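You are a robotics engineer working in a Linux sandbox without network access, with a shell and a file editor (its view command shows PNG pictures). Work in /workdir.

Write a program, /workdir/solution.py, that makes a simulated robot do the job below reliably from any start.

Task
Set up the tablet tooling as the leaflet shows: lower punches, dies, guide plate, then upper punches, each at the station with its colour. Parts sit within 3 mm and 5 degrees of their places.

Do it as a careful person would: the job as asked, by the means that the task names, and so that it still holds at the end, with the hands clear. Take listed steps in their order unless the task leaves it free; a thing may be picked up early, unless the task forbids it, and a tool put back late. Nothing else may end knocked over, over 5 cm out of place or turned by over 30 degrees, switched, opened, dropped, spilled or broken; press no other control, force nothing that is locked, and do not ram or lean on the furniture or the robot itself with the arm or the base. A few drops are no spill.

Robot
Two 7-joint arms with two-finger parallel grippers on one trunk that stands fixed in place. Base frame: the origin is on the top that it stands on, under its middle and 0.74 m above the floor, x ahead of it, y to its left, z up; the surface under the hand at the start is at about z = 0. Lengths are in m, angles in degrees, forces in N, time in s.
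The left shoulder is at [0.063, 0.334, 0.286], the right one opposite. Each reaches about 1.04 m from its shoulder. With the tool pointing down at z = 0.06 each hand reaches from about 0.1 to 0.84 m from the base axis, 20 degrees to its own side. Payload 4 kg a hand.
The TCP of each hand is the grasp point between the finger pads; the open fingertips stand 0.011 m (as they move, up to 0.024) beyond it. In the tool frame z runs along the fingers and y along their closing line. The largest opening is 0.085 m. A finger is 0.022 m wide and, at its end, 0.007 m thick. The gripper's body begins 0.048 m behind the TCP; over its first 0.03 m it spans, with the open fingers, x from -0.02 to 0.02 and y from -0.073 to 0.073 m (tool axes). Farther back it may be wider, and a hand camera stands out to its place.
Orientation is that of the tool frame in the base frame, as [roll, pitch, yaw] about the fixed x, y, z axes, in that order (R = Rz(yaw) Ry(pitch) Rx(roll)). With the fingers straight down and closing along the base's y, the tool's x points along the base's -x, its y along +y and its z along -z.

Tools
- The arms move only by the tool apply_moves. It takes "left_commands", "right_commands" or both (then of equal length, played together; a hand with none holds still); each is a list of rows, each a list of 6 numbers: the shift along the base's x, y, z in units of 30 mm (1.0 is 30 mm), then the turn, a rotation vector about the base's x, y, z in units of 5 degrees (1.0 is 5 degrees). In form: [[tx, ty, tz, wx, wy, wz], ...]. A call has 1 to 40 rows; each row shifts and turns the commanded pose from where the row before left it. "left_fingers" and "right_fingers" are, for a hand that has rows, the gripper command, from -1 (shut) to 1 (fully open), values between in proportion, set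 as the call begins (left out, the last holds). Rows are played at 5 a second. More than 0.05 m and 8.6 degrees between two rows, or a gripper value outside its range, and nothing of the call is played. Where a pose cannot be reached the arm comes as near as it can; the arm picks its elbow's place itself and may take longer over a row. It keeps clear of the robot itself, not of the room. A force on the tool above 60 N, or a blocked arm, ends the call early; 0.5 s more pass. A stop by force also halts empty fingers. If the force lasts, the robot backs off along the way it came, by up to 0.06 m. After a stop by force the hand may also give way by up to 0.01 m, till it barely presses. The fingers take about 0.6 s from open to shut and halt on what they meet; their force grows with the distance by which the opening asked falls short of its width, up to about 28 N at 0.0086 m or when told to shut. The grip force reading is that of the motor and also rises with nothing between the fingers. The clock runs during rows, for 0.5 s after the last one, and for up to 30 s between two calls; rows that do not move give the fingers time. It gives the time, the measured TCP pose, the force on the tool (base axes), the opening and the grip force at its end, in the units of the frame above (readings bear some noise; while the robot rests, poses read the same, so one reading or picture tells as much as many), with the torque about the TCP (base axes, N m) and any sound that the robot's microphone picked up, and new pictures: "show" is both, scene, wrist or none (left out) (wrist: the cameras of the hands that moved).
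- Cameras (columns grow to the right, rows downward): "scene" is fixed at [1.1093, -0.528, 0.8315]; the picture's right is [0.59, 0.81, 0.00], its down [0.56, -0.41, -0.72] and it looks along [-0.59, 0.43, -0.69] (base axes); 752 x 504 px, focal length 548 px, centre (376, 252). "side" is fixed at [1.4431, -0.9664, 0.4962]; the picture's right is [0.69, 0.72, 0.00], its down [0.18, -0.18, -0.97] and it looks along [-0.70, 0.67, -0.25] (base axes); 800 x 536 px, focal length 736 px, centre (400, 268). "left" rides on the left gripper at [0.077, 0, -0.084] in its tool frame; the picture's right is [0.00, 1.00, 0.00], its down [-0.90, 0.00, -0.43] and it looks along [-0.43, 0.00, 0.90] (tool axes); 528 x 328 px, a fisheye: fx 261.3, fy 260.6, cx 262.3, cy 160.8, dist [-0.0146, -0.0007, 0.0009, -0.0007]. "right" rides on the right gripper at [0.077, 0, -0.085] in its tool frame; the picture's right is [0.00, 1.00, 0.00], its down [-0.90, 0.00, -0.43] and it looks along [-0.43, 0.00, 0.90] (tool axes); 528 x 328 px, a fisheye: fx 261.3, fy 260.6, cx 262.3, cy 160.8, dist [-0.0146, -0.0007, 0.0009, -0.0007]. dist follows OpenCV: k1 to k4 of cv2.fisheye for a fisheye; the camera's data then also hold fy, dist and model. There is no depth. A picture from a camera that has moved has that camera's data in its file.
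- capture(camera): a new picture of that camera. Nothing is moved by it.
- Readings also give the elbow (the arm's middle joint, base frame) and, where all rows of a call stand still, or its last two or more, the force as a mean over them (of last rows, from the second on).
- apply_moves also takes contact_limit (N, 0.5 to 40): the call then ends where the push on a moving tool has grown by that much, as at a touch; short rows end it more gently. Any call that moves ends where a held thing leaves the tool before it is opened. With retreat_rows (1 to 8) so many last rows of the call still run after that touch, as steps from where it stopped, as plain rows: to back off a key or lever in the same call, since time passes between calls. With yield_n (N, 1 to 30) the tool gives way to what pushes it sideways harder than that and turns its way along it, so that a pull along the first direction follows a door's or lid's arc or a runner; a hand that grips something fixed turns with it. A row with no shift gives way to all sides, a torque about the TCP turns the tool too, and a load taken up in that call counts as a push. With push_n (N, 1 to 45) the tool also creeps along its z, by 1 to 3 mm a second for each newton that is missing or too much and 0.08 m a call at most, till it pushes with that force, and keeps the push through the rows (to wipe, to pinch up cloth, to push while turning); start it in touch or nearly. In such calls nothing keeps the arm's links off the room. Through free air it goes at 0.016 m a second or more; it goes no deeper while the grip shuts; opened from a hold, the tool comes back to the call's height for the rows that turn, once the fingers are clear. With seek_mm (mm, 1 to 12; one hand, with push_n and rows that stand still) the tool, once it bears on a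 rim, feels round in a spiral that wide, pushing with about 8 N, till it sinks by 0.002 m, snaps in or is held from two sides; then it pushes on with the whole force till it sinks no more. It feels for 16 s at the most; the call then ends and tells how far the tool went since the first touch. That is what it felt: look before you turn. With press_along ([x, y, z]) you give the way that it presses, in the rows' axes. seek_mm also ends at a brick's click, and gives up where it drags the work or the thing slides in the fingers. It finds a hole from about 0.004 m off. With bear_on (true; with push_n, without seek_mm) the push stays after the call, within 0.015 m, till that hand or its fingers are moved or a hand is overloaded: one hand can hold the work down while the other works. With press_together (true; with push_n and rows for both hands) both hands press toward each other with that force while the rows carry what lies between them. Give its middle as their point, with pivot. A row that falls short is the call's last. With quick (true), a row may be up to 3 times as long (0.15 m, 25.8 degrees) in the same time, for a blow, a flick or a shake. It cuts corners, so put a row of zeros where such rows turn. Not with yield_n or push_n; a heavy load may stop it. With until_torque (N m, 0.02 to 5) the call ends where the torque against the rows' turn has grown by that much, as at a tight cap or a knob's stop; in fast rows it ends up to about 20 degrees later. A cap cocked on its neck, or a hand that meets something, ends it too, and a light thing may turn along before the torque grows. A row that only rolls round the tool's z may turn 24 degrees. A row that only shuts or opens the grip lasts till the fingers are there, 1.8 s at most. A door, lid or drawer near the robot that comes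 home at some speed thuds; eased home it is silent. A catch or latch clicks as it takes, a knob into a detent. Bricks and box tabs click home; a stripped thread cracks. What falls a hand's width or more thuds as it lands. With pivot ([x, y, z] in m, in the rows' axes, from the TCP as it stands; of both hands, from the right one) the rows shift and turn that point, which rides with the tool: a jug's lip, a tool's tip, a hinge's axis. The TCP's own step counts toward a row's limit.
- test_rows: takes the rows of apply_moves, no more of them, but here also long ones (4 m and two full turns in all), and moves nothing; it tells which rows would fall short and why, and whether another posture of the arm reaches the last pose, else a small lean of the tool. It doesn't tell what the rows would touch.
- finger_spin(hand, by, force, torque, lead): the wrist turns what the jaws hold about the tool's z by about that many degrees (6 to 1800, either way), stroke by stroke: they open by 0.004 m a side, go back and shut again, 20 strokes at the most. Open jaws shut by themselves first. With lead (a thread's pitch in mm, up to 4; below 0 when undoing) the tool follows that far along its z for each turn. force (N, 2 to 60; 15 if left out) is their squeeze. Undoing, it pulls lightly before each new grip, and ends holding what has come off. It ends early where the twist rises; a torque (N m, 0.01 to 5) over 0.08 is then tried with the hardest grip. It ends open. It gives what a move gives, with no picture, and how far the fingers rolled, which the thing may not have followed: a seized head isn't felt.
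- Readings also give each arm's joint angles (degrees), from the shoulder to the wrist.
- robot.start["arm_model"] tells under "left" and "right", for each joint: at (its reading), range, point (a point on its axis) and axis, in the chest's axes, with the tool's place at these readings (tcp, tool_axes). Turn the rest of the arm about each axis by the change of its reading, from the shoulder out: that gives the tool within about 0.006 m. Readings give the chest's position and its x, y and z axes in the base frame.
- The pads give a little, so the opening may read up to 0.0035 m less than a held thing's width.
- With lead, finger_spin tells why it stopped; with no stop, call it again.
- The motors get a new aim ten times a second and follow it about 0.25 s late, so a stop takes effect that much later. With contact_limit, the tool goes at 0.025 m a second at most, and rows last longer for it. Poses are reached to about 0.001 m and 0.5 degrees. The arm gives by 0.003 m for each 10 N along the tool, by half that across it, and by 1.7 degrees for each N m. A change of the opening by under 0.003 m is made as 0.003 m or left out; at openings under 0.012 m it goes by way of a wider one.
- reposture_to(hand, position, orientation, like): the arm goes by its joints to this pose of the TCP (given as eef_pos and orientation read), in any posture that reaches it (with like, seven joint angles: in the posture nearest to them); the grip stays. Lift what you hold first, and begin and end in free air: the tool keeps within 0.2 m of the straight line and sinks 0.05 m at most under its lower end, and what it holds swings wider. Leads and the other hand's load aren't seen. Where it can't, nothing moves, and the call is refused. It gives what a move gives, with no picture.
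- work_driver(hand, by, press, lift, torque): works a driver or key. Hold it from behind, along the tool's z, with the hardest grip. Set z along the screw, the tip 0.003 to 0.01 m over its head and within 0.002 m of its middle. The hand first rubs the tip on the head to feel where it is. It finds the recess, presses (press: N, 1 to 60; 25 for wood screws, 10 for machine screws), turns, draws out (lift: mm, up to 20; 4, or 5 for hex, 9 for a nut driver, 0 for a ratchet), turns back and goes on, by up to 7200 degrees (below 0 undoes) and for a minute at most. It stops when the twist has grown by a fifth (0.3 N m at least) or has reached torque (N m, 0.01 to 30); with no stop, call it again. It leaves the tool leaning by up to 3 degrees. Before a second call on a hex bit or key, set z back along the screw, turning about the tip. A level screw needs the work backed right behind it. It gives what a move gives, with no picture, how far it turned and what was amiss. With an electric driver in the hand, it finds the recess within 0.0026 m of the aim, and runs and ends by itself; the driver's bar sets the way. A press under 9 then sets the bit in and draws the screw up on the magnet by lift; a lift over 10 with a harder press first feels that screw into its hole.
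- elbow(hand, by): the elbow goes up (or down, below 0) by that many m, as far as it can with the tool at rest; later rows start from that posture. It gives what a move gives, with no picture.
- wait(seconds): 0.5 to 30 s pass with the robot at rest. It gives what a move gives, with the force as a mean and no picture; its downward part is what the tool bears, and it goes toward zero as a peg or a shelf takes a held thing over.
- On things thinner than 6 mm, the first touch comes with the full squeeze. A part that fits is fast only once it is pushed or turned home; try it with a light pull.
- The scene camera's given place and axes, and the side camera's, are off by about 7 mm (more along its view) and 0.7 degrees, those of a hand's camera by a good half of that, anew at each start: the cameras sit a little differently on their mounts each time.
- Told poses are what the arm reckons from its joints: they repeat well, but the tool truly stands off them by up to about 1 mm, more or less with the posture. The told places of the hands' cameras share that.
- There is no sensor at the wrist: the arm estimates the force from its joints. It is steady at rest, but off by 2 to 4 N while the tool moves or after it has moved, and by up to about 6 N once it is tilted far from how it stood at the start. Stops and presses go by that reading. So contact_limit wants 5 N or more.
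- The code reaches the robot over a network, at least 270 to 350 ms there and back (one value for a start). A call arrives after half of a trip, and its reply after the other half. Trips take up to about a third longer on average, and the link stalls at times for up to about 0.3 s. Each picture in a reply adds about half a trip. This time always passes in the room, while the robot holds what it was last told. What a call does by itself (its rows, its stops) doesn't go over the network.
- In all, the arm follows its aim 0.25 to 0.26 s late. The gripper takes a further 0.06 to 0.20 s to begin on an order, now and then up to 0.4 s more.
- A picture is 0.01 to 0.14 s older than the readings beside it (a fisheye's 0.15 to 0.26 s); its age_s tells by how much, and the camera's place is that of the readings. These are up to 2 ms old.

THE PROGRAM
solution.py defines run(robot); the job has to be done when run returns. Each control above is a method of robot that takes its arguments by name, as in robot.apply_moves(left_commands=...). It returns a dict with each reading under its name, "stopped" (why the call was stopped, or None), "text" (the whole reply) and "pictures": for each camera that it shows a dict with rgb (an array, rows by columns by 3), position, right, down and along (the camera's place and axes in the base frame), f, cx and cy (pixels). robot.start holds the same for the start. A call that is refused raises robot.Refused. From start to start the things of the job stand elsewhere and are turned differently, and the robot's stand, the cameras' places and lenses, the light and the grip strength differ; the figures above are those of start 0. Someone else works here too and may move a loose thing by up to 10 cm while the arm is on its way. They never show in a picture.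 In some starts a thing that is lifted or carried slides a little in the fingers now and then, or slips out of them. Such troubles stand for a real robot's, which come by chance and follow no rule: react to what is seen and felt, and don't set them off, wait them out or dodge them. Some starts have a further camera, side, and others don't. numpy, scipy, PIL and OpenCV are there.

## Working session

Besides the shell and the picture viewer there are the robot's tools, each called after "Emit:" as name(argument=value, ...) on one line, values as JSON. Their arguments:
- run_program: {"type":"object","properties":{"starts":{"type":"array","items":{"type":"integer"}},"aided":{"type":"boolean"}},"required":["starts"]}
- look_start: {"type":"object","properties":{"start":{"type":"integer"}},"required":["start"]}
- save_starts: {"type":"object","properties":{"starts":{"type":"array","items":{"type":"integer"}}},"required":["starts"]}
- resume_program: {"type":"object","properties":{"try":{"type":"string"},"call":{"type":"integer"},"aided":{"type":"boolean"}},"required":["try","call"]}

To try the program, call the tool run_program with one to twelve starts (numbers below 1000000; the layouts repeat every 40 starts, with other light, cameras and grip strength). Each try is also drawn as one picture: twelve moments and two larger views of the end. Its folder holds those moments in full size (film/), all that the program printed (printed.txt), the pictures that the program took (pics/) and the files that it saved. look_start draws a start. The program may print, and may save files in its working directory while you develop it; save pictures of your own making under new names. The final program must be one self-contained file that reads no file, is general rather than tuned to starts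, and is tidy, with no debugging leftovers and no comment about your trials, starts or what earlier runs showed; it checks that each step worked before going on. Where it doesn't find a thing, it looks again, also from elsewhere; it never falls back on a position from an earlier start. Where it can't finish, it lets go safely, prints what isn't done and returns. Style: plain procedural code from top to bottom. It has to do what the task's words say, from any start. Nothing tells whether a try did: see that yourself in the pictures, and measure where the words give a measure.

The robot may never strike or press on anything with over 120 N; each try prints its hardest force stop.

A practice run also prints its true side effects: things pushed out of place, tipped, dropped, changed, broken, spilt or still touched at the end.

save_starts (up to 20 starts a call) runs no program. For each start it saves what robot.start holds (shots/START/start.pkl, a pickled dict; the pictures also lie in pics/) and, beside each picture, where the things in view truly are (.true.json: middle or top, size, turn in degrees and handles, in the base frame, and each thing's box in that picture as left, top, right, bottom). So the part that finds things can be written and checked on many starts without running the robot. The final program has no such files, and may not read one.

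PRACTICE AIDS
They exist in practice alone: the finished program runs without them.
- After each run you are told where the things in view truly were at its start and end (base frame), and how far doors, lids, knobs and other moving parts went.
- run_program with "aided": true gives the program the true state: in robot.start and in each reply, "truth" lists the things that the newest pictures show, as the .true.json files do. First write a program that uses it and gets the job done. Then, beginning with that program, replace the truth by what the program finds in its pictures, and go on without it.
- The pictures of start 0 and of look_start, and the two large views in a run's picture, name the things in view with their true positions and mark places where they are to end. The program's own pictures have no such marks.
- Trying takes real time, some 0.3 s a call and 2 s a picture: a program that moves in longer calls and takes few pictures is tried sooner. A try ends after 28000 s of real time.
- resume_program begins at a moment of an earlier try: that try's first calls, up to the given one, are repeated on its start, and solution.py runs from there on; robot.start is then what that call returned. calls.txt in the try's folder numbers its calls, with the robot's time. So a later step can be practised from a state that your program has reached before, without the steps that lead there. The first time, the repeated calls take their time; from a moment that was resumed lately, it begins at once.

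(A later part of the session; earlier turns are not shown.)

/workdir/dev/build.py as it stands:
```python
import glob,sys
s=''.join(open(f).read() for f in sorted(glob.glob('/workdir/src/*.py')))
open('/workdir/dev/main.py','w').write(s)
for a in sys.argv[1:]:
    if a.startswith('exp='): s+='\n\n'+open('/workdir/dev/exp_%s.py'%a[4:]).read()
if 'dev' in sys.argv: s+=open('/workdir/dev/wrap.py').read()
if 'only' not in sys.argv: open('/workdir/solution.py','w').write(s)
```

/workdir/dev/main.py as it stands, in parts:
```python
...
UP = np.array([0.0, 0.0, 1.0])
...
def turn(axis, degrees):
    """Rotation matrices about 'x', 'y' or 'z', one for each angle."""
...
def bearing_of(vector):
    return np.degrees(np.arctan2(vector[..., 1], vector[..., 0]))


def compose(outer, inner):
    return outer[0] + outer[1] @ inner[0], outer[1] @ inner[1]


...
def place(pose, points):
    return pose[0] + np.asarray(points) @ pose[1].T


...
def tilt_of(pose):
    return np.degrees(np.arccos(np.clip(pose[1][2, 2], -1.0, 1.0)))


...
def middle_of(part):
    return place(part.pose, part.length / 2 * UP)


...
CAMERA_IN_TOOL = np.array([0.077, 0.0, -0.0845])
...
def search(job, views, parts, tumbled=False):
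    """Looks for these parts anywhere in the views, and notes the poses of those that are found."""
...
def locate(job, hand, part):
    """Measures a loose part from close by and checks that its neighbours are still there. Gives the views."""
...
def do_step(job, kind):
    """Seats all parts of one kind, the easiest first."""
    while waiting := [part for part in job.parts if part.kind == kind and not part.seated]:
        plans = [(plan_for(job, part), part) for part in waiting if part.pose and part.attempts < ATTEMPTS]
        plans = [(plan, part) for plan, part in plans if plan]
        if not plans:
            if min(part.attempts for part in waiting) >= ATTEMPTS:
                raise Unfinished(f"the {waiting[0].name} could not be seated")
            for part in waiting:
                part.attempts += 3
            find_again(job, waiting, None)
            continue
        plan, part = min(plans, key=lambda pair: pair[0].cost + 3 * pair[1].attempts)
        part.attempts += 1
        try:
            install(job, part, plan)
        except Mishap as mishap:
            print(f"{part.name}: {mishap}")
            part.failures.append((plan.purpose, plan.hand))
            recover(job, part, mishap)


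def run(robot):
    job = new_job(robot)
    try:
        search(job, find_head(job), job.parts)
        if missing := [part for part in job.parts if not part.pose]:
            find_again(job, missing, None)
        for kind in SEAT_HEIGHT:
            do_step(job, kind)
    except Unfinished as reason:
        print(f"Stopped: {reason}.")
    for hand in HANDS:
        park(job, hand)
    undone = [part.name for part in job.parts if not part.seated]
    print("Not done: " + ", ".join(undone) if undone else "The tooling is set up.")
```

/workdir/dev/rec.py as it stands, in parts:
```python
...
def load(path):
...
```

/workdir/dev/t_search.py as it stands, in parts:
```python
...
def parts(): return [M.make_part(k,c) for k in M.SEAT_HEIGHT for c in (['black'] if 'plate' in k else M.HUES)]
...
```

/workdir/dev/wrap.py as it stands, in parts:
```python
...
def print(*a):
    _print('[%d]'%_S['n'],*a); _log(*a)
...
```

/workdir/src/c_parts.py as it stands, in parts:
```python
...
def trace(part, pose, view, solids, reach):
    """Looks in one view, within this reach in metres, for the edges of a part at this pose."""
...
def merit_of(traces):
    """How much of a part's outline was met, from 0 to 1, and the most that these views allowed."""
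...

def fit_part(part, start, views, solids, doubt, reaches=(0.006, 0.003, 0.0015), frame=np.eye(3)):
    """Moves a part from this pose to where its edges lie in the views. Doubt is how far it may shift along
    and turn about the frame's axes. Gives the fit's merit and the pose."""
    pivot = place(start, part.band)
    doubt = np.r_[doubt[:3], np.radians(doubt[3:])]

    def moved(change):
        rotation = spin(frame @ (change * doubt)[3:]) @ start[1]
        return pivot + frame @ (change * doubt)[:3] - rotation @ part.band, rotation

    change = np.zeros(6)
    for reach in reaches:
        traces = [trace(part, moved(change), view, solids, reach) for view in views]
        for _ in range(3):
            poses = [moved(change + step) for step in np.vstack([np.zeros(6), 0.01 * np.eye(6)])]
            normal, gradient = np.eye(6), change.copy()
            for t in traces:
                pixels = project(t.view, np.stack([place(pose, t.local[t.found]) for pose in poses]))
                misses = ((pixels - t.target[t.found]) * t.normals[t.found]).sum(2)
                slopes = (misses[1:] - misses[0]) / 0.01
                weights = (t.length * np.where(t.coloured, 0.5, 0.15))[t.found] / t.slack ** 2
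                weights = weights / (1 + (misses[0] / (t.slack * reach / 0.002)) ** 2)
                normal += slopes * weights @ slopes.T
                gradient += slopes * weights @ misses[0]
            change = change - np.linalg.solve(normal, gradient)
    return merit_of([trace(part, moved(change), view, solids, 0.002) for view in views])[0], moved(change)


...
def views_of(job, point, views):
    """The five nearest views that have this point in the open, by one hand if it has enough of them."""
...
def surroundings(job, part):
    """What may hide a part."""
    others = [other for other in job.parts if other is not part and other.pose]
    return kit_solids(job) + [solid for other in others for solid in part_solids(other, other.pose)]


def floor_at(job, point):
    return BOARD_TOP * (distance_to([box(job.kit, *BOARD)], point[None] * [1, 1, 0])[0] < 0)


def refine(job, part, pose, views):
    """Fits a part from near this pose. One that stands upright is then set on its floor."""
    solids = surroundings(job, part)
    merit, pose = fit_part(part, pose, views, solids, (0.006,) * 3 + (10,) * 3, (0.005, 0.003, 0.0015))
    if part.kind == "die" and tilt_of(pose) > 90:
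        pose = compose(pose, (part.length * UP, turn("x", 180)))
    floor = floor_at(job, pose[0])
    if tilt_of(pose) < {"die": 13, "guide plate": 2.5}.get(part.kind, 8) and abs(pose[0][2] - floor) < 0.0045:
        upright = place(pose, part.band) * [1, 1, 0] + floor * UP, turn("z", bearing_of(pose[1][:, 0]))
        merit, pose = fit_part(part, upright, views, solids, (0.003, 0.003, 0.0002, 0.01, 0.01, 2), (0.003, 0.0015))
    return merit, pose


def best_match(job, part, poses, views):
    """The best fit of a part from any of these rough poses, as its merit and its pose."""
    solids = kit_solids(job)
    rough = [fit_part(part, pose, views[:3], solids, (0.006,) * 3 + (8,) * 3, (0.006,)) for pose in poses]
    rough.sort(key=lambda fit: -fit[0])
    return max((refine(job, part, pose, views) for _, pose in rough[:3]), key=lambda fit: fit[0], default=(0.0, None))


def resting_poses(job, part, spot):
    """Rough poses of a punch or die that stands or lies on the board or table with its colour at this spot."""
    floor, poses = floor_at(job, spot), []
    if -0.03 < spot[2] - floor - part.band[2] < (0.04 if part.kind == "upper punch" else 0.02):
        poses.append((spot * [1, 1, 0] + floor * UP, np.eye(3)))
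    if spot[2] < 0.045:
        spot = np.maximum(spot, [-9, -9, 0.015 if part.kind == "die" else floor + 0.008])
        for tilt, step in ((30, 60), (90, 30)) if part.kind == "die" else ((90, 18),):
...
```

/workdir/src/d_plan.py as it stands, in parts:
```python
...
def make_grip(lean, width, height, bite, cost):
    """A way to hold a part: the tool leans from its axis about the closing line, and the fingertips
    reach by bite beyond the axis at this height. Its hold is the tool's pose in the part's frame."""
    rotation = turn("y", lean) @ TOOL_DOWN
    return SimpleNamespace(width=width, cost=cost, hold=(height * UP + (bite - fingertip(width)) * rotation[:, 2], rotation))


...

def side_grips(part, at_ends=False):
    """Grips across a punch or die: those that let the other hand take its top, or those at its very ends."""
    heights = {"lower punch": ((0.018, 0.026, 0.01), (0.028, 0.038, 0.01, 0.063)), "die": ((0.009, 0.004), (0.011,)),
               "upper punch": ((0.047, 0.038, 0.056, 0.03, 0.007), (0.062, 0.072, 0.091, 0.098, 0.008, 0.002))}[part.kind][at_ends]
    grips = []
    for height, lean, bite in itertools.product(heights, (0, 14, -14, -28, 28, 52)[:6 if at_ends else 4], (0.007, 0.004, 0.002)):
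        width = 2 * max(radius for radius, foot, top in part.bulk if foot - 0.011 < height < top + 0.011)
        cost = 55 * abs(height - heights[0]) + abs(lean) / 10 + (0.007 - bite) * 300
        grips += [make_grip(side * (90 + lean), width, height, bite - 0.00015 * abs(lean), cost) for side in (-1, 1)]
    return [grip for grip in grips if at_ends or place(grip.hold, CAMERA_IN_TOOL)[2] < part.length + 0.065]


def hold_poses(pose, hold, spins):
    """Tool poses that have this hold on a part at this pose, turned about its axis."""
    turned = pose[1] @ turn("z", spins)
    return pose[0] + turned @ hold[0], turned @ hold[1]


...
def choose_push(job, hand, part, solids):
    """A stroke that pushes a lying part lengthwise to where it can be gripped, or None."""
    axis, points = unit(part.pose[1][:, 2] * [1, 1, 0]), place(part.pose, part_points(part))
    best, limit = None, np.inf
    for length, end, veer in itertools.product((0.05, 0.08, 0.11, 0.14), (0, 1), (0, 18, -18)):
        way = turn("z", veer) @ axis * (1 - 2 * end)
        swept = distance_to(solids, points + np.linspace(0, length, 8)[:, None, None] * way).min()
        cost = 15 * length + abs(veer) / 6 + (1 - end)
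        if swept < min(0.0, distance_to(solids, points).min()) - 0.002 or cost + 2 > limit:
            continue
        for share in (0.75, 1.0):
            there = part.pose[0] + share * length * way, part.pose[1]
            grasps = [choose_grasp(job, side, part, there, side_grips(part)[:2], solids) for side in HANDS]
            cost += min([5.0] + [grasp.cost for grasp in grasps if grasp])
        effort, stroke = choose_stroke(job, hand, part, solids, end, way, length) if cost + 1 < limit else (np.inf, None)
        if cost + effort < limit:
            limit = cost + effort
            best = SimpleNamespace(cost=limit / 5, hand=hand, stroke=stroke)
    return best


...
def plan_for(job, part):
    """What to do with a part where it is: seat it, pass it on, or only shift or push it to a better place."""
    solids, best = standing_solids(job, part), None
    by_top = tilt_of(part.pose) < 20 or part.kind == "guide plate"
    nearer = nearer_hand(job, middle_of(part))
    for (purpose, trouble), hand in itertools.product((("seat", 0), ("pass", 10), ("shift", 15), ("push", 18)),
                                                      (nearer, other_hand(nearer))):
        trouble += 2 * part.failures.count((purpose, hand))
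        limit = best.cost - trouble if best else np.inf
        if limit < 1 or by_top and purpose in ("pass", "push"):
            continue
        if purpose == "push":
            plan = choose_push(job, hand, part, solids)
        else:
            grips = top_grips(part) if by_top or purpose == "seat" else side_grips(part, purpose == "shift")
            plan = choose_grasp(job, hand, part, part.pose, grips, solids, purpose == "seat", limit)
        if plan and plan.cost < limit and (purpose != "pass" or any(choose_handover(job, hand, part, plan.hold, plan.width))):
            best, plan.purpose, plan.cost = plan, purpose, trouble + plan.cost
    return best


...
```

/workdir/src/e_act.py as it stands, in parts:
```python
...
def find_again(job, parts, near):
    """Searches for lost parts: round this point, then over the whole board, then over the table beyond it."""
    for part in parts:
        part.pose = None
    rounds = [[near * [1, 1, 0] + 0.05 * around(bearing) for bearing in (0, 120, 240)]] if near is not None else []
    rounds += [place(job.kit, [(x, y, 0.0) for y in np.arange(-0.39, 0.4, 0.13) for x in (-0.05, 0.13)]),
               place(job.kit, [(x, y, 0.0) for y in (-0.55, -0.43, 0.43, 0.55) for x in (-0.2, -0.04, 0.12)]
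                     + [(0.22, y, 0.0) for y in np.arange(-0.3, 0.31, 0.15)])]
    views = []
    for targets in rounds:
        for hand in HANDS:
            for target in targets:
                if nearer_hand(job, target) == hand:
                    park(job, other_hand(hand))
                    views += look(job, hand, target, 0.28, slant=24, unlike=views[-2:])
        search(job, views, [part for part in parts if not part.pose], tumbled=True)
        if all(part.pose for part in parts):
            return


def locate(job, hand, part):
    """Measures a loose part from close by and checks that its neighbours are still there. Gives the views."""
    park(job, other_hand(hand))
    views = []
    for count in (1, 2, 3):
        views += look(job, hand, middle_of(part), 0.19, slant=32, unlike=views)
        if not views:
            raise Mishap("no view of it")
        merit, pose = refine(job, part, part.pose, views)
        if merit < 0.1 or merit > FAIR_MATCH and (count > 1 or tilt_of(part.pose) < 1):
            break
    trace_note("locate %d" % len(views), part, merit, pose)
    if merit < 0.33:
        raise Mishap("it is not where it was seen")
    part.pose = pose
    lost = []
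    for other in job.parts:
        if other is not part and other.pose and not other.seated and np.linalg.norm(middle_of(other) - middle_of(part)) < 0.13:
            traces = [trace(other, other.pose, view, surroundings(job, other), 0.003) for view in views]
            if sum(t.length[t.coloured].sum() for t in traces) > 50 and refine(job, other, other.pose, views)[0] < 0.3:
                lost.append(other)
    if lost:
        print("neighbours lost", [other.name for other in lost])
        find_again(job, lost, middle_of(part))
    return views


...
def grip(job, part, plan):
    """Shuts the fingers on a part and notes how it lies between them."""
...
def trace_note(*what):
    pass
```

View /workdir/runs/013_start149/film.png

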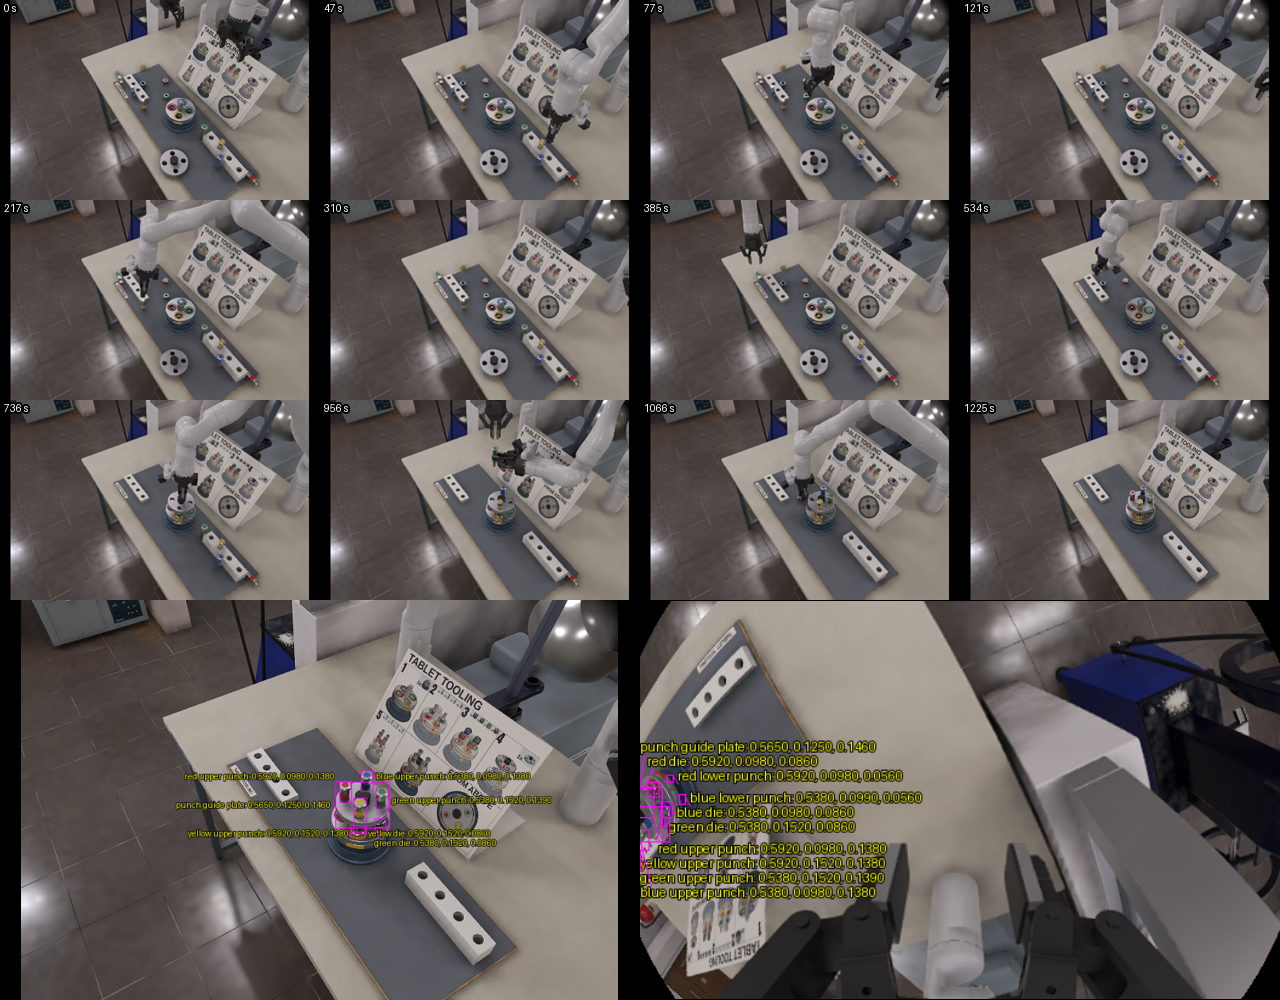

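```bash
cd /workdir && s(){ awk -v a=$2 -v b=$3 '{n=substr($1,2)+0} n>=a&&n<=b' runs/013_start$1/log.txt | sed 's/  */ /g' | cut -c1-230; echo; }; s 147 88 110; s 123 140 160; s 133 236 256; s 147 282 300; s 152 120 140
```

```text
[88 t=249] yellow lower punch felt True -1.1 at [488.1 66.4 56. ] tilt 0.0 moved [0. 0. 0.] ERR [ 1.00e-01 4.00e-01 -1.34e+02] tilt 1 (80)
[93 t=263] red lower punch locate 1 m=0.70 at [789.5 -64.8 39.2] tilt 0.1 moved [ 2.4 0. -4.8] ERR [ 1.5 0.2 -4.8] tilt 0 (93)
[93 t=263] red lower punch plan seat right 3.3 at [789.5 -64.8 39.2] tilt 0.1 moved [0. 0. 0.] ERR [ 1.5 0.2 -4.8] tilt 0 (93)
[97 t=271] red lower punch last look 0.64/0.87 m=0.69 at [787.1 -64.8 44. ] tilt 0.0 moved [-2.3 -0. 4.8] ERR [-0.9 0.2 0. ] tilt 0 (97)
[97 t=271] red lower punch: it has moved
[108 t=299] green lower punch locate 1 m=0.67 at [ 884.8 -194.8 35. ] tilt 0.0 moved [-0.2 0.1 -0.1] ERR [-1.2 0.2 -0. ] tilt 0 (108)
[108 t=299] green lower punch plan seat right 4.5 at [ 884.8 -194.8 35. ] tilt 0.0 moved [0. 0. 0.] ERR [-1.2 0.2 -0. ] tilt 0 (108)

[140 t=343] yellow die last look 0.81/0.96 m=0.81 at [ 536. -453.9 11.1] tilt 0.0 moved [-0.1 0.1 0. ] ERR [-0. 0.1 0.1] tilt 0 (140)
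[143 t=349] yellow die grip 30.0 of 30.0 at [ 536. -453.9 11.1] tilt 0.0 moved [0. 0. 0.] ERR [-0. 0.1 0.1] tilt 0 (140)
[147 t=356] yellow die in hand kept 0.78 m=0.79 at [592.3 3. 166.2] tilt 0.2 moved [-0. 0. 0.2] ERR [0.3 1. 0.2] tilt 0 (147)
[150 t=362] yellow die lowered, short 7.8 drop 3.5 F [-2.3, 0.0, 0.5] at [592.2 2.3 97.4] tilt 0.1 moved [0. 0. 0.] ERR [ 0.2 0.3 -68.6] tilt 0 (147)
[152 t=365] yellow die lowered, short 12.2 drop 3.5 F [-2.4, -0.8, 1.2] at [594.9 2.6 101.8] tilt 0.3 moved [0. 0. 0.] ERR [ 2.9 0.6 -64.2] tilt 0 (147)
[154 t=368] yellow die lowered, short 0.3 drop 3.5 F [-0.9, 0.1, -1.4] at [592.1 2.6 89.9] tilt 0.3 moved [0. 0. 0.] ERR [ 0.1 0.6 -76.1] tilt 0 (147)
[159 t=377] yellow die felt True -0.3 at [592. 2.4 86. ] tilt 0.0 moved [0. 0. 0.] ERR [ -0. 0.4 -80. ] tilt 0 (147)

[237 t=519] guide plate grip 31.4 of 32.0 at [630.3 311.4 27.7] tilt 0.0 moved [0. 0. 0.] ERR [ 0.3 0.4 -0.3] tilt 0 (234)
[242 t=526] guide plate in hand kept 0.53 m=0.63 at [565.7 74.1 172.1] tilt 0.1 moved [-0. -0. -1.8] ERR [ 0.7 1.1 -1.9] tilt 0 (242)
[245 t=531] guide plate lowered, short 6.5 drop 0.0 F [-1.3, -0.7, -5.1] at [565.7 75. 152.5] tilt 0.2 moved [0. 0. 0.] ERR [ 0.7 2. -21.5] tilt 0 (242)
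[247 t=534] guide plate lowered, short 6.5 drop 0.0 F [-3.1, 0.4, -2.8] at [565.9 74.8 152.5] tilt 0.3 moved [0. 0. 0.] ERR [ 0.9 1.8 -21.5] tilt 0 (242)
[249 t=537] guide plate lowered, short -1.5 drop 0.0 F [1.3, -1.1, -2.7] at [565. 75.1 144.5] tilt 0.2 moved [0. 0. 0.] ERR [ 0. 2.1 -29.5] tilt 0 (242)
[254 t=545] guide plate felt True 0.3 at [565.4 74.1 146.3] tilt 0.0 moved [0. 0. 0.] ERR [ 0.4 1.1 -27.7] tilt 0 (242)

[282 t=678] guide plate grip 32.0 of 32.0 at [471.5 278.9 27.4] tilt 8.6 moved [0. 0. 0.] ERR [-0.5 -0.1 0.4] tilt 9 (279)
[287 t=685] guide plate in hand kept 0.64 m=0.64 at [487.8 28.2 173.3] tilt 0.3 moved [ 0. -0. -0.5] ERR [-1.2 -0.8 -0.7] tilt 1 (287)
[290 t=691] guide plate lowered, short 7.6 drop 0.0 F [0.3, -1.4, -2.1] at [487.6 28.4 153.6] tilt 0.0 moved [0. 0. 0.] ERR [ -1.4 -0.6 -20.4] tilt 1 (287)
[292 t=694] guide plate lowered, short 8.9 drop 0.0 F [-0.3, -0.6, -0.9] at [488.1 28.4 154.9] tilt 0.0 moved [0. 0. 0.] ERR [ -0.9 -0.6 -19.1] tilt 1 (287)
[294 t=696] guide plate lowered, short -0.8 drop 0.0 F [-0.2, 0.3, 4.4] at [486.8 28.4 145.2] tilt 0.1 moved [0. 0. 0.] ERR [ -2.2 -0.6 -28.8] tilt 1 (287)
[299 t=706] guide plate felt True -0.8 at [487.9 28.4 146. ] tilt 0.0 moved [0. 0. 0.] ERR [ -1.1 -0.6 -28. ] tilt 1 (287)

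[120 t=306] yellow lower punch last look 0.76/0.94 m=0.75 at [760.7 -44.8 8.1] tilt 88.9 moved [-0.2 -0.3 0.6] ERR [ 0.7 -0.8 -0.9] tilt 90 (120)
[123 t=311] yellow lower punch grip 18.8 of 19.6 at [760.7 -44.8 8.1] tilt 88.9 moved [0. 0. 0.] ERR [ 0.7 -0.8 -0.9] tilt 90 (120)
[127 t=323] REFUSED reposture_to it found no way there; nothing moved
[129 t=327] REFUSED reposture_to it found no way there; nothing moved
[131 t=329] REFUSED reposture_to it found no way there; nothing moved
[133 t=332] yellow lower punch in hand kept 0.79 m=0.79 at [590.5 -80.3 253.8] tilt 0.3 moved [-0. 0. -1.3] ERR [ 0.5 0.7 -1.2] tilt 1 (133)
[137 t=344] yellow lower punch offered m=0.68 at [590.1 -81.2 255.3] tilt 0.6 moved [-0.3 -1.1 1.7] ERR [ 0.1 -0.2 0.3] tilt 1 (137)
```

```bash
cd /workdir && cat > dev/slips.py <<'E'
import sys,glob,re,pickle,numpy as np
sys.path.insert(0,'/workdir/dev')
def recs(d):
    out=[]
    with open(d+'/rec.pkl','rb') as f:
        while True:
            try: out.append(pickle.load(f))
            except EOFError: return out
for pat in sys.argv[1:]:
  for d in sorted(glob.glob('/workdir/runs/%s_start*'%pat)):
    T=open(d+'/log.txt').read(); R=None
    for m in re.finditer(r'\[(\d+) t=(\d+)\] (.*): it slipped',T):
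        if '[%s t=%s] TESTDROP'%(m[1],m[2]) in T: continue
        R=R or recs(d); n=int(m[1])
        g=list(re.finditer(r'\[(\d+) t=(\d+)\] +%s grip .*? at \[(.*?)\]'%m[3],T[:m.start()]))[-1]
        nx=re.search(r'%s locate.*? at \[(.*?)\] tilt (\S+)'%m[3],T[m.end():])
        r=R[n][2]; h=R[n][1].get('hand') or ('left' if 'left_commands' in R[n][1] else 'right')
        print(d[-12:],m[3],'calls after grip',n-int(g[1]),'dt %.1f'%(r['clock']-R[int(g[1])][2]['clock']),R[n][0],'from',g[3],'tcp',np.round(np.array(r[h+'_eef_pos'])*1e3),'->',nx and (nx[1],nx[2]))
E
python3 dev/slips.py 009 010 012 013 | sed 's/  */ /g'
```

```text
/010_start18 green lower punch calls after grip 3 dt 5.4 reposture_to from 697.4 -285.2 44.1 tcp [ 693. -236. 230.] -> (' 698.4 -247.4 44. ', '0.0')
/010_start18 blue die calls after grip 2 dt 3.7 apply_moves from 524.5 -211.4 20.1 tcp [ 525. -211. 156.] -> (' 524.1 -211.3 20. ', '0.0')
/010_start37 blue die calls after grip 3 dt 5.3 reposture_to from 575.1 -212.8 20. tcp [ 579. -146. 164.] -> (' 582.3 -161.3 20. ', '0.0')
/010_start37 blue upper punch calls after grip 3 dt 5.3 reposture_to from 571.1 357.3 56.4 tcp [581. 312. 261.] -> ('637. 267.2 19.2', '86.0')
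/010_start37 red upper punch calls after grip 1 dt 1.3 apply_moves from 484.1 394.4 19.6 tcp [475. 441. 56.] -> ('486. 393.6 19.8', '88.4')
/012_start23 yellow lower punch calls after grip 3 dt 5.8 reposture_to from 571.4 -140. 44. tcp [586. -91. 236.] -> ('587.4 -98.2 44. ', '0.0')
/012_start34 red lower punch calls after grip 2 dt 3.2 apply_moves from 586.6 -274. 18.3 tcp [ 587. -258. 143.] -> (' 588.2 -273. 18.6', '92.1')
/012_start34 red die calls after grip 1 dt 1.6 apply_moves from 524.7 -252.6 20.2 tcp [ 524. -252. 60.] -> (' 525.5 -251.7 20.1', '0.0')
/012_start36 red upper punch calls after grip 1 dt 1.5 apply_moves from 484.2 420.2 19.6 tcp [484. 462. 51.] -> ('485.2 420.3 19. ', '87.9')
/012_start77 red upper punch calls after grip 3 dt 5.1 reposture_to from 478.1 353.8 19.8 tcp [468. 394. 150.] -> ('464.7 419.4 19.4', '85.5')
s/012_start9 green die calls after grip 3 dt 5.1 reposture_to from 577. -135.1 20. tcp [575. -92. 164.] -> (' 579.2 -107.1 20.1', '0.0')
013_start126 yellow die calls after grip 2 dt 3.7 apply_moves from 485.4 -363.3 20.1 tcp [ 485. -363. 156.] -> (' 487.2 -369.3 20. ', '0.0')
013_start130 red lower punch calls after grip 1 dt 1.7 apply_moves from 679. -341. 44. tcp [ 676. -341. 104.] -> (' 677.8 -341.5 44. ', '0.0')
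013_start134 red die calls after grip 1 dt 1.8 apply_moves from 595.3 -113.3 19.8 tcp [ 595. -113. 61.] -> (' 595.2 -113.3 20. ', '0.0')
013_start142 yellow lower punch calls after grip 4 dt 14.8 reposture_to from 5.898e+02 -1.000e-01 2.558e+02 tcp [601. 118. 261.] -> ('641.9 64.9 17.8', '89.1')
013_start144 red lower punch calls after grip 1 dt 1.7 apply_moves from 697.8 -234.2 44. tcp [ 694. -234. 104.] -> (' 699. -234. 44.', '0.0')
013_start149 yellow lower punch calls after grip 1 dt 1.8 apply_moves from 675.2 -9.9 44.1 tcp [673. -8. 104.] -> ('674.3 -10.2 44. ', '0.0')
013_start149 red die calls after grip 1 dt 1.8 apply_moves from 495.1 -107.5 19.9 tcp [ 495. -108. 60.] -> (' 492.7 -109. 20.1', '0.0')
013_start149 green upper punch calls after grip 3 dt 5.5 reposture_to from 540.6 259.3 56.6 tcp [543. 184. 279.] -> ('578.1 248.4 20. ', '86.4')
```

```bash
cd /workdir && for d in runs/010_start{11,18,21,33,37} runs/012_start{7,23,36,77}; do echo $d; grep "red upper" $d/log.txt | grep -v "locate\|last look\|lowered\|felt" | sed 's/  */ /g; s/red upper punch//; s/moved \[[^]]*\]//' | cut -c1-150 | head -14; done
```

```text
runs/010_start11
[346 t=777]  plan pass right 15.5 at [207.2 289.8 17.8] tilt 84.2  ERR [ 0.2 -0.2 -0.2] tilt 85 (346)
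[354 t=798]  grip 7.9 of 8.0 at [207.1 289.8 18.1] tilt 84.0  ERR [ 0.1 -0.2 0.1] tilt 85 (351)
[359 t=815]  in hand kept 0.13 m=0.82 at [590. -80.1 217.3] tilt 0.2  ERR [ -1. -10.1 -0.7] tilt 13 (359)
[362 t=830]  SLID 2 views m=0.78 at [591.1 -70.5 217.2] tilt 12.6  ERR [ 0.1 -0.5 -0.8] tilt 13 (361)
[365 t=833]  in hand kept 0.79 m=0.82 at [589.5 -80. 217.5] tilt 0.2  ERR [ 0.5 0. -0.5] tilt 1 (365)
[369 t=844]  offered m=0.78 at [590.2 -80.1 217.4] tilt 0.6  ERR [ 1.2 -0.1 -0.6] tilt 1 (369)
[376 t=861]  grip 24.8 of 25.0 at [590.3 -80. 217.9] tilt 0.8  ERR [ 1.3 0. -0.1] tilt 1 (373)
[382 t=875]  in hand kept 0.70 m=0.75 at [526.2 28.9 251.8] tilt 0.2  ERR [ 1.2 0.9 -0.2] tilt 1 (382)
runs/010_start18
[367 t=794]  plan shift left 17.5 at [490.2 416.5 18.1] tilt 90.0  ERR [ 0.2 -0.5 0.1] tilt 90 (367)
[374 t=819]  grip 24.8 of 25.0 at [490. 416.6 18.4] tilt 90.1  ERR [-0. -0.4 0.4] tilt 90 (371)
[378 t=835]  set down at [644.5 194.7 21.4] tilt 90.0  ERR [ 154.5 -222.3 3.4] tilt 90 (371)
[390 t=858]  plan pass left 10.3 at [644.2 194.8 19.2] tilt 85.6  ERR [ 0.2 -0.2 -0.8] tilt 87 (390)
[397 t=875]  grip 18.9 of 19.6 at [644.4 194.8 19.4] tilt 86.8  ERR [ 0.4 -0.2 -0.6] tilt 87 (394)
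[403 t=890]  in hand kept 0.64 m=0.73 at [4.497e+02 2.000e-01 2.664e+02] tilt 0.0  ERR [-0.3 -0.8 -0.6] tilt 1 (403)
[407 t=899]  offered m=0.78 at [4.497e+02 1.000e-01 2.672e+02] tilt 0.8  ERR [-0.3 -0.9 0.2] tilt 1 (407)
[414 t=914]  grip 24.8 of 25.0 at [449.7 0. 267.2] tilt 0.9  ERR [-0.3 -1. 0.2] tilt 1 (411)
[419 t=927]  in hand kept 0.76 m=0.81 at [591.1 48. 252. ] tilt 0.3  ERR [-0.9 -0. 0. ] tilt 1 (419)
runs/010_start21
[356 t=779]  plan shift left 18.6 at [518.8 436.1 19.3] tilt 87.1  ERR [-1.2 0.1 0.3] tilt 87 (356)
[363 t=796]  grip 24.8 of 25.0 at [518.7 436. 19.1] tilt 87.1  ERR [-1.3 0. 0.1] tilt 87 (360)
[367 t=812]  set down at [596.5 245.2 21.7] tilt 90.1  ERR [ 76.5 -190.8 2.7] tilt 87 (360)
[380 t=840]  plan pass left 10.5 at [592.2 239.9 19.6] tilt 87.8  ERR [-1.8 0.9 -0.4] tilt 87 (380)
[387 t=856]  grip 18.8 of 19.6 at [592.1 239.6 19.3] tilt 87.0  ERR [-1.9 0.6 -0.7] tilt 87 (384)
[393 t=870]  in hand kept 0.75 m=0.78 at [5.903e+02 2.000e-01 2.675e+02] tilt 0.2  ERR [-0.7 1.2 -0.5] tilt 0 (393)
[397 t=882]  offered m=0.77 at [ 5.912e+02 -3.000e-01 2.688e+02] tilt 0.8  ERR [ 0.2 0.7 -0.2] tilt 0 (397)
[404 t=904]  grip 24.4 of 25.0 at [ 5.913e+02 -5.000e-01 2.687e+02] tilt 0.6  ERR [ 0.3 0.5 -0.3] tilt 0 (401)
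[409 t=918]  in hand kept 0.72 m=0.79 at [542.8 99. 252.7] tilt 0.3  ERR [ 0.8 1. -0.3] tilt 1 (409)
runs/010_start33
[365 t=826]  plan pass left 12.6 at [440.4 427.8 20.1] tilt 88.0  ERR [ 0.4 -0.2 0.1] tilt 87 (365)
[372 t=841]  grip 8.1 of 8.0 at [440.2 428. 20.4] tilt 88.2  ERR [0.2 0. 0.4] tilt 87 (369)
[377 t=851]  in hand kept 0.61 m=0.65 at [379.8 -0. 267.2] tilt 0.1  ERR [-0.2 1. -0.8] tilt 1 (377)
[381 t=861]  offered m=0.73 at [380.5 -1.7 268.4] tilt 1.4  ERR [ 0.5 -0.7 -0.6] tilt 1 (381)
[388 t=876]  grip 24.5 of 25.0 at [380.5 -1.5 268.3] tilt 1.2  ERR [ 0.5 -0.5 -0.7] tilt 1 (385)
[393 t=888]  in hand kept 0.76 m=0.77 at [542.4 47.5 252.5] tilt 0.1  ERR [ 0.4 -0.5 -0.5] tilt 1 (393)
runs/010_start37
[415 t=899]  plan pass left 23.5 at [484.2 394.4 19.5] tilt 88.7  ERR [ 1.2 0.4 -0.5] tilt 87 (415)
[422 t=920]  grip 7.3 of 8.0 at [484.1 394.4 19.6] tilt 88.6  ERR [ 1.1 0.4 -0.4] tilt 87 (419)
[423 t=922] : it slipped out of the fingers
[436 t=954]  plan pass left 27.1 at [486. 393.6 19.8] tilt 88.4  ERR [ 1. 0.6 -0.2] tilt 87 (436)
[443 t=972]  grip 0.0 of 8.0 at [485.9 393.6 20. ] tilt 88.2  ERR [ 0.9 0.6 -0. ] tilt 87 (440)
[443 t=972] : the fingers did not shut on it
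[563 t=1252] Stopped: the  could not be seated.
[564 t=1257] Not done: 
runs/012_start7
[401 t=931]  plan pass right 14.1 at [223.6 284.9 19.4] tilt 84.9  ERR [ 0.6 -1.1 0.4] tilt 87 (401)
[408 t=948]  grip 7.7 of 8.0 at [222.8 285. 19. ] tilt 85.4  ERR [-0.2 -1. 0. ] tilt 87 (405)
[414 t=970]  in hand kept 0.79 m=0.83 at [589.9 -80.1 216.5] tilt 0.1  ERR [-0.1 -0.1 -0.5] tilt 2 (414)
[418 t=982]  offered m=0.77 at [590.5 -80.5 217.7] tilt 1.4  ERR [ 0.5 -0.5 -0.3] tilt 2 (418)
[425 t=999]  grip 24.8 of 25.0 at [590.7 -80.8 217.5] tilt 1.7  ERR [ 0.7 -0.8 -0.5] tilt 2 (422)
[431 t=1014]  in hand kept 0.75 m=0.74 at [525.9 28.1 252. ] tilt 0.1  ERR [-0.1 0.1 -0. ] tilt 0 (431)
runs/012_start23
[650 t=1520]  plan shift left 17.2 at [489.2 387.4 19.3] tilt 89.2  ERR [ 0.2 -0.6 1.3] tilt 90 (650)
[657 t=1543]  grip 24.4 of 25.0 at [488.8 387.2 19. ] tilt 90.0  ERR [-0.2 -0.8 1. ] tilt 90 (654)
[661 t=1560]  set down at [644.7 144. 22.1] tilt 90.2  ERR [ 155.7 -244. 4.1] tilt 90 (654)
[673 t=1587]  plan pass left 10.4 at [644.8 144.1 20.5] tilt 87.2  ERR [0.8 0.1 0.5] tilt 87 (673)
[680 t=1604]  grip 18.9 of 19.6 at [644.4 143.3 19.5] tilt 86.8  ERR [ 0.4 -0.7 -0.5] tilt 87 (677)
[686 t=1617]  in hand kept 0.66 m=0.69 at [3.800e+02 3.000e-01 2.178e+02] tilt 0.1  ERR [0. 0.3 0.8] tilt 1 (686)
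[690 t=1626]  offered m=0.74 at [379.4 -0.7 217.8] tilt 1.0  ERR [-0.6 -0.7 -0.2] tilt 1 (690)
[697 t=1639]  grip 24.4 of 25.0 at [379.4 -0.6 217.8] tilt 0.8  ERR [-0.6 -0.6 -0.2] tilt 1 (694)
[703 t=1652]  in hand kept 0.75 m=0.77 at [591.4 -2.9 253.1] tilt 0.1  ERR [-0.6 -0.9 1.1] tilt 0 (703)
runs/012_start36
[428 t=944]  plan pass left 13.1 at [484.2 420.1 19.2] tilt 87.9  ERR [0.2 0.1 0.2] tilt 87 (428)
[435 t=958]  grip 8.0 of 8.0 at [484.2 420.2 19.6] tilt 87.9  ERR [0.2 0.2 0.6] tilt 87 (432)
[436 t=959] : it slipped out of the fingers
[449 t=985]  plan pass left 13.3 at [485.2 420.3 19. ] tilt 87.9  ERR [ 0.2 0.3 -0. ] tilt 87 (449)
[456 t=999]  grip 7.7 of 8.0 at [485.1 420.4 19.4] tilt 87.8  ERR [0.1 0.4 0.4] tilt 87 (453)
[461 t=1008]  in hand kept 0.65 m=0.63 at [450.6 159.8 217.3] tilt 0.2  ERR [-0.4 -0.2 -0.7] tilt 0 (461)
[465 t=1020]  offered m=0.77 at [451.5 160.5 217.5] tilt 0.8  ERR [ 0.5 0.5 -0.5] tilt 0 (465)
[472 t=1035]  grip 24.3 of 25.0 at [451.5 160.3 217.9] tilt 0.6  ERR [ 0.5 0.3 -0.1] tilt 0 (469)
[478 t=1047]  in hand kept 0.81 m=0.81 at [592.7 48.5 251.4] tilt 0.1  ERR [ 0.7 0.5 -0.6] tilt 1 (478)
runs/012_start77
[469 t=1068]  plan push left 19.3 at [483.1 394.9 20.7] tilt 88.0  ERR [0.1 0.9 0.7] tilt 87 (469)
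[486 t=1122]  plan pass left 18.7 at [477.9 353.3 20.6] tilt 86.6  ERR [-0.1 0.3 1.6] tilt 87 (486)
[493 t=1149]  grip 7.5 of 8.0 at [478.1 353.8 19.8] tilt 87.3  ERR [0.1 0.8 0.8] tilt 87 (490)
[496 t=1154] : it slipped out of the fingers
[508 t=1179]  plan pass left 13.7 at [464.7 419.4 19.4] tilt 85.5  ERR [-0.3 0.4 -0.6] tilt 87 (508)
[515 t=1196]  grip 18.9 of 19.6 at [465.3 419.8 20.2] tilt 87.2  ERR [0.3 0.8 0.2] tilt 87 (512)
[526 t=1209]  in hand kept 0.57 m=0.66 at [450.1 160.2 265.3] tilt 0.2  ERR [ 0.1 1.2 -2.7] tilt 0 (526)
[530 t=1221]  offered m=0.75 at [450. 159.3 267. ] tilt 1.0  ERR [ 0. 0.3 -1. ] tilt 0 (530)
[537 t=1243]  grip 24.9 of 25.0 at [450.1 159.2 267.3] tilt 0.5  ERR [ 0.1 0.2 -0.7] tilt 0 (534)
[543 t=1253]  in hand kept 0.70 m=0.71 at [591.7 48. 249.9] tilt 0.2  ERR [-0.3 -0. -3.1] tilt 0 (543)
```

```bash
cd /workdir && python3 - <<'E'
def sub(f,a,b,n=1):
    s=open(f).read(); assert s.count(a)>=1,(f,a); open(f,'w').write(s.replace(a,b) if n==0 else s.replace(a,b,n))
D='src/d_plan.py'
s=open(D).read(); a=s.index('def side_grips'); b=s.index('def hold_poses')
s=s[:a]+'''def side_grips(part, to_pass):
    """Grips across a punch or die. To pass it on, they have to leave its top free. A thin tip gives a poor hold."""
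    heights = {"lower punch": (0.018, 0.026, 0.01) if to_pass else (0.028, 0.038, 0.01, 0.063),
               "die": (0.009, 0.004) if to_pass else (0.011,),
               "upper punch": (0.047, 0.038, 0.056, 0.03) if to_pass else (0.062, 0.072, 0.03, 0.091, 0.098, 0.008)}
    leans = (0, 14, -14, -28) if to_pass else (0, 14, -14, -28, 28, 52)
    grips = []
    for height, lean, bite in itertools.product(heights[part.kind], leans, (0.007, 0.004, 0.002)):
        width = 2 * max(radius for radius, foot, top in part.bulk if foot - 0.011 < height < top + 0.011)
        cost = 55 * abs(height - heights[part.kind][0]) + abs(lean) / 10 + 300 * (0.007 - bite) + 4 * (width < 0.018)
        grips += [make_grip(side * (90 + lean), width, height, bite - 0.00015 * abs(lean), cost) for side in (-1, 1)]
    return [grip for grip in grips if not to_pass or place(grip.hold, CAMERA_IN_TOOL)[2] < part.length + 0.065]


'''+s[b:]
s=s.replace('side_grips(part)[:2]','side_grips(part, True)[:2]').replace('side_grips(part, purpose == "shift")','side_grips(part, purpose == "pass")')
open(D,'w').write(s)
C='src/c_parts.py'
s=open(C).read(); a=s.index('def refine'); b=s.index('def best_match')
s=s[:a]+'''def refine(job, part, pose, views):
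    """Fits a part from near this pose. One that stands upright is kept on its floor."""
    solids, floor = surroundings(job, part), floor_at(job, pose[0])
    if len(views) > 1 or tilt_of(pose) > 0.1 or abs(pose[0][2] - floor) > 0.001:
        merit, pose = fit_part(part, pose, views, solids, (0.006,) * 3 + (10,) * 3)
        if part.kind == "die" and tilt_of(pose) > 90:
            pose = compose(pose, (part.length * UP, turn("x", 180)))
        floor = floor_at(job, pose[0])
        if tilt_of(pose) > {"die": 13, "guide plate": 2.5}.get(part.kind, 8) or abs(pose[0][2] - floor) > 0.0045:
            return merit, pose
    upright = place(pose, part.band) * [1, 1, 0] + floor * UP, turn("z", bearing_of(pose[1][:, 0]))
    return fit_part(part, upright, views, solids, (0.003, 0.003, 0.0002, 0.01, 0.01, 2))


def gone_parts(job, views):
    """The loose parts that these views would show if they still were where they were last seen, and do not."""
    gone = []
    for part in job.parts:
        if part.pose and not part.seated and not any(part is held for held in job.held.values()):
            band = place(part.pose, part.band)
            near = [view for view in views_of(job, band, views) if np.linalg.norm(view.camera[0] - band) < 0.33]
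            traces = [trace(part, part.pose, view, surroundings(job, part), 0.003) for view in near]
            if merit_of(traces)[1] > 0.88 and refine(job, part, part.pose, near)[0] < 0.3:
                gone.append(part)
    return gone


'''+s[b:]
s=s.replace("reaches=(0.006, 0.003, 0.0015), frame","reaches=(0.005, 0.003, 0.0015), frame")
open(C,'w').write(s)
E='src/e_act.py'
s=open(E).read(); a=s.index('    lost = []\n'); b=s.index('    return views\n',a)
s=s[:a]+'''    if gone := gone_parts(job, views):
        trace_note("neighbours lost %s" % [other.name for other in gone], part, 0, pose)
        find_again(job, gone, middle_of(part))
'''+s[b:]
open(E,'w').write(s)
sub(E,'''        search(job, views, [part for part in parts if not part.pose], tumbled=True)
        if all(part.pose for part in parts):
            return
''','''        parts = [part for part in parts if not part.pose] + gone_parts(job, views)
        trace_note("search for %s" % [other.name for other in parts], parts[0], 0, job.kit)
        search(job, views, parts, tumbled=True)
        if all(part.pose for part in parts):
            return
''')
E
python3 dev/build.py only; cd dev; (timeout 570 python3 t_ho.py 7 27 30 36 1 > /tmp/a.txt 2>&1 & timeout 570 python3 t_ho.py 11 33 4 37 18 > /tmp/b.txt 2>&1; wait); sort -n /tmp/a.txt /tmp/b.txt
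```

```text
1 39s ru push l 19.3 [array([-99.61, 249.89,  14.23]), array([-99.61, 375.89,  14.23])]
4 22s ru pass l 15.4 h55 [44. -6. 24.]
7 23s ru pass r 14.0 h30 [ 59. -10.  30.]
11 30s ru pass r 16.6 h47 [ 59. -10.  27.]
18 14s ru shift l 17.5 h98 [48. -4.  4.]
27 32s gl seat r 4.6 h57  | ru pass r 14.9 h30 [ 59. -10.  30.]
30 24s ru shift l 18.3 h98 [53. -6.  4.]
33 45s gl pass r 10.3 h18 [ 51. -10.  19.] | ru push l 19.6 [array([-89.16, 278.74,  18.24]), array([-77.46, 374.02,  18.24])]
36 42s yl seat l 3.7 h57  | yu pass l 11.2 h38 [45.  2. 26.] | ru push l 19.0 [array([-88.63, 269.79,  18.24]), array([-85.28, 365.73,  18.24])]
37 46s ru push l 19.5 [array([-77.74, 243.75,  18.24]), array([-86.53, 369.44,  18.24])]
```

```bash
cd /workdir && python3 - <<'E'
def sub(f,a,b,n=1):
    s=open(f).read(); assert s.count(a)>=1,(f,a); open(f,'w').write(s.replace(a,b) if n==0 else s.replace(a,b,n))
Z='src/z_run.py'
sub(Z,"except Mishap as mishap:","except (Mishap, job.robot.Refused) as mishap:")
sub(Z,"except Unfinished as reason:","except (Unfinished, robot.Refused) as reason:")
E
python3 dev/build.py dev; cp dev/main.py dev/main_014.py
```

```text
(no output)
```

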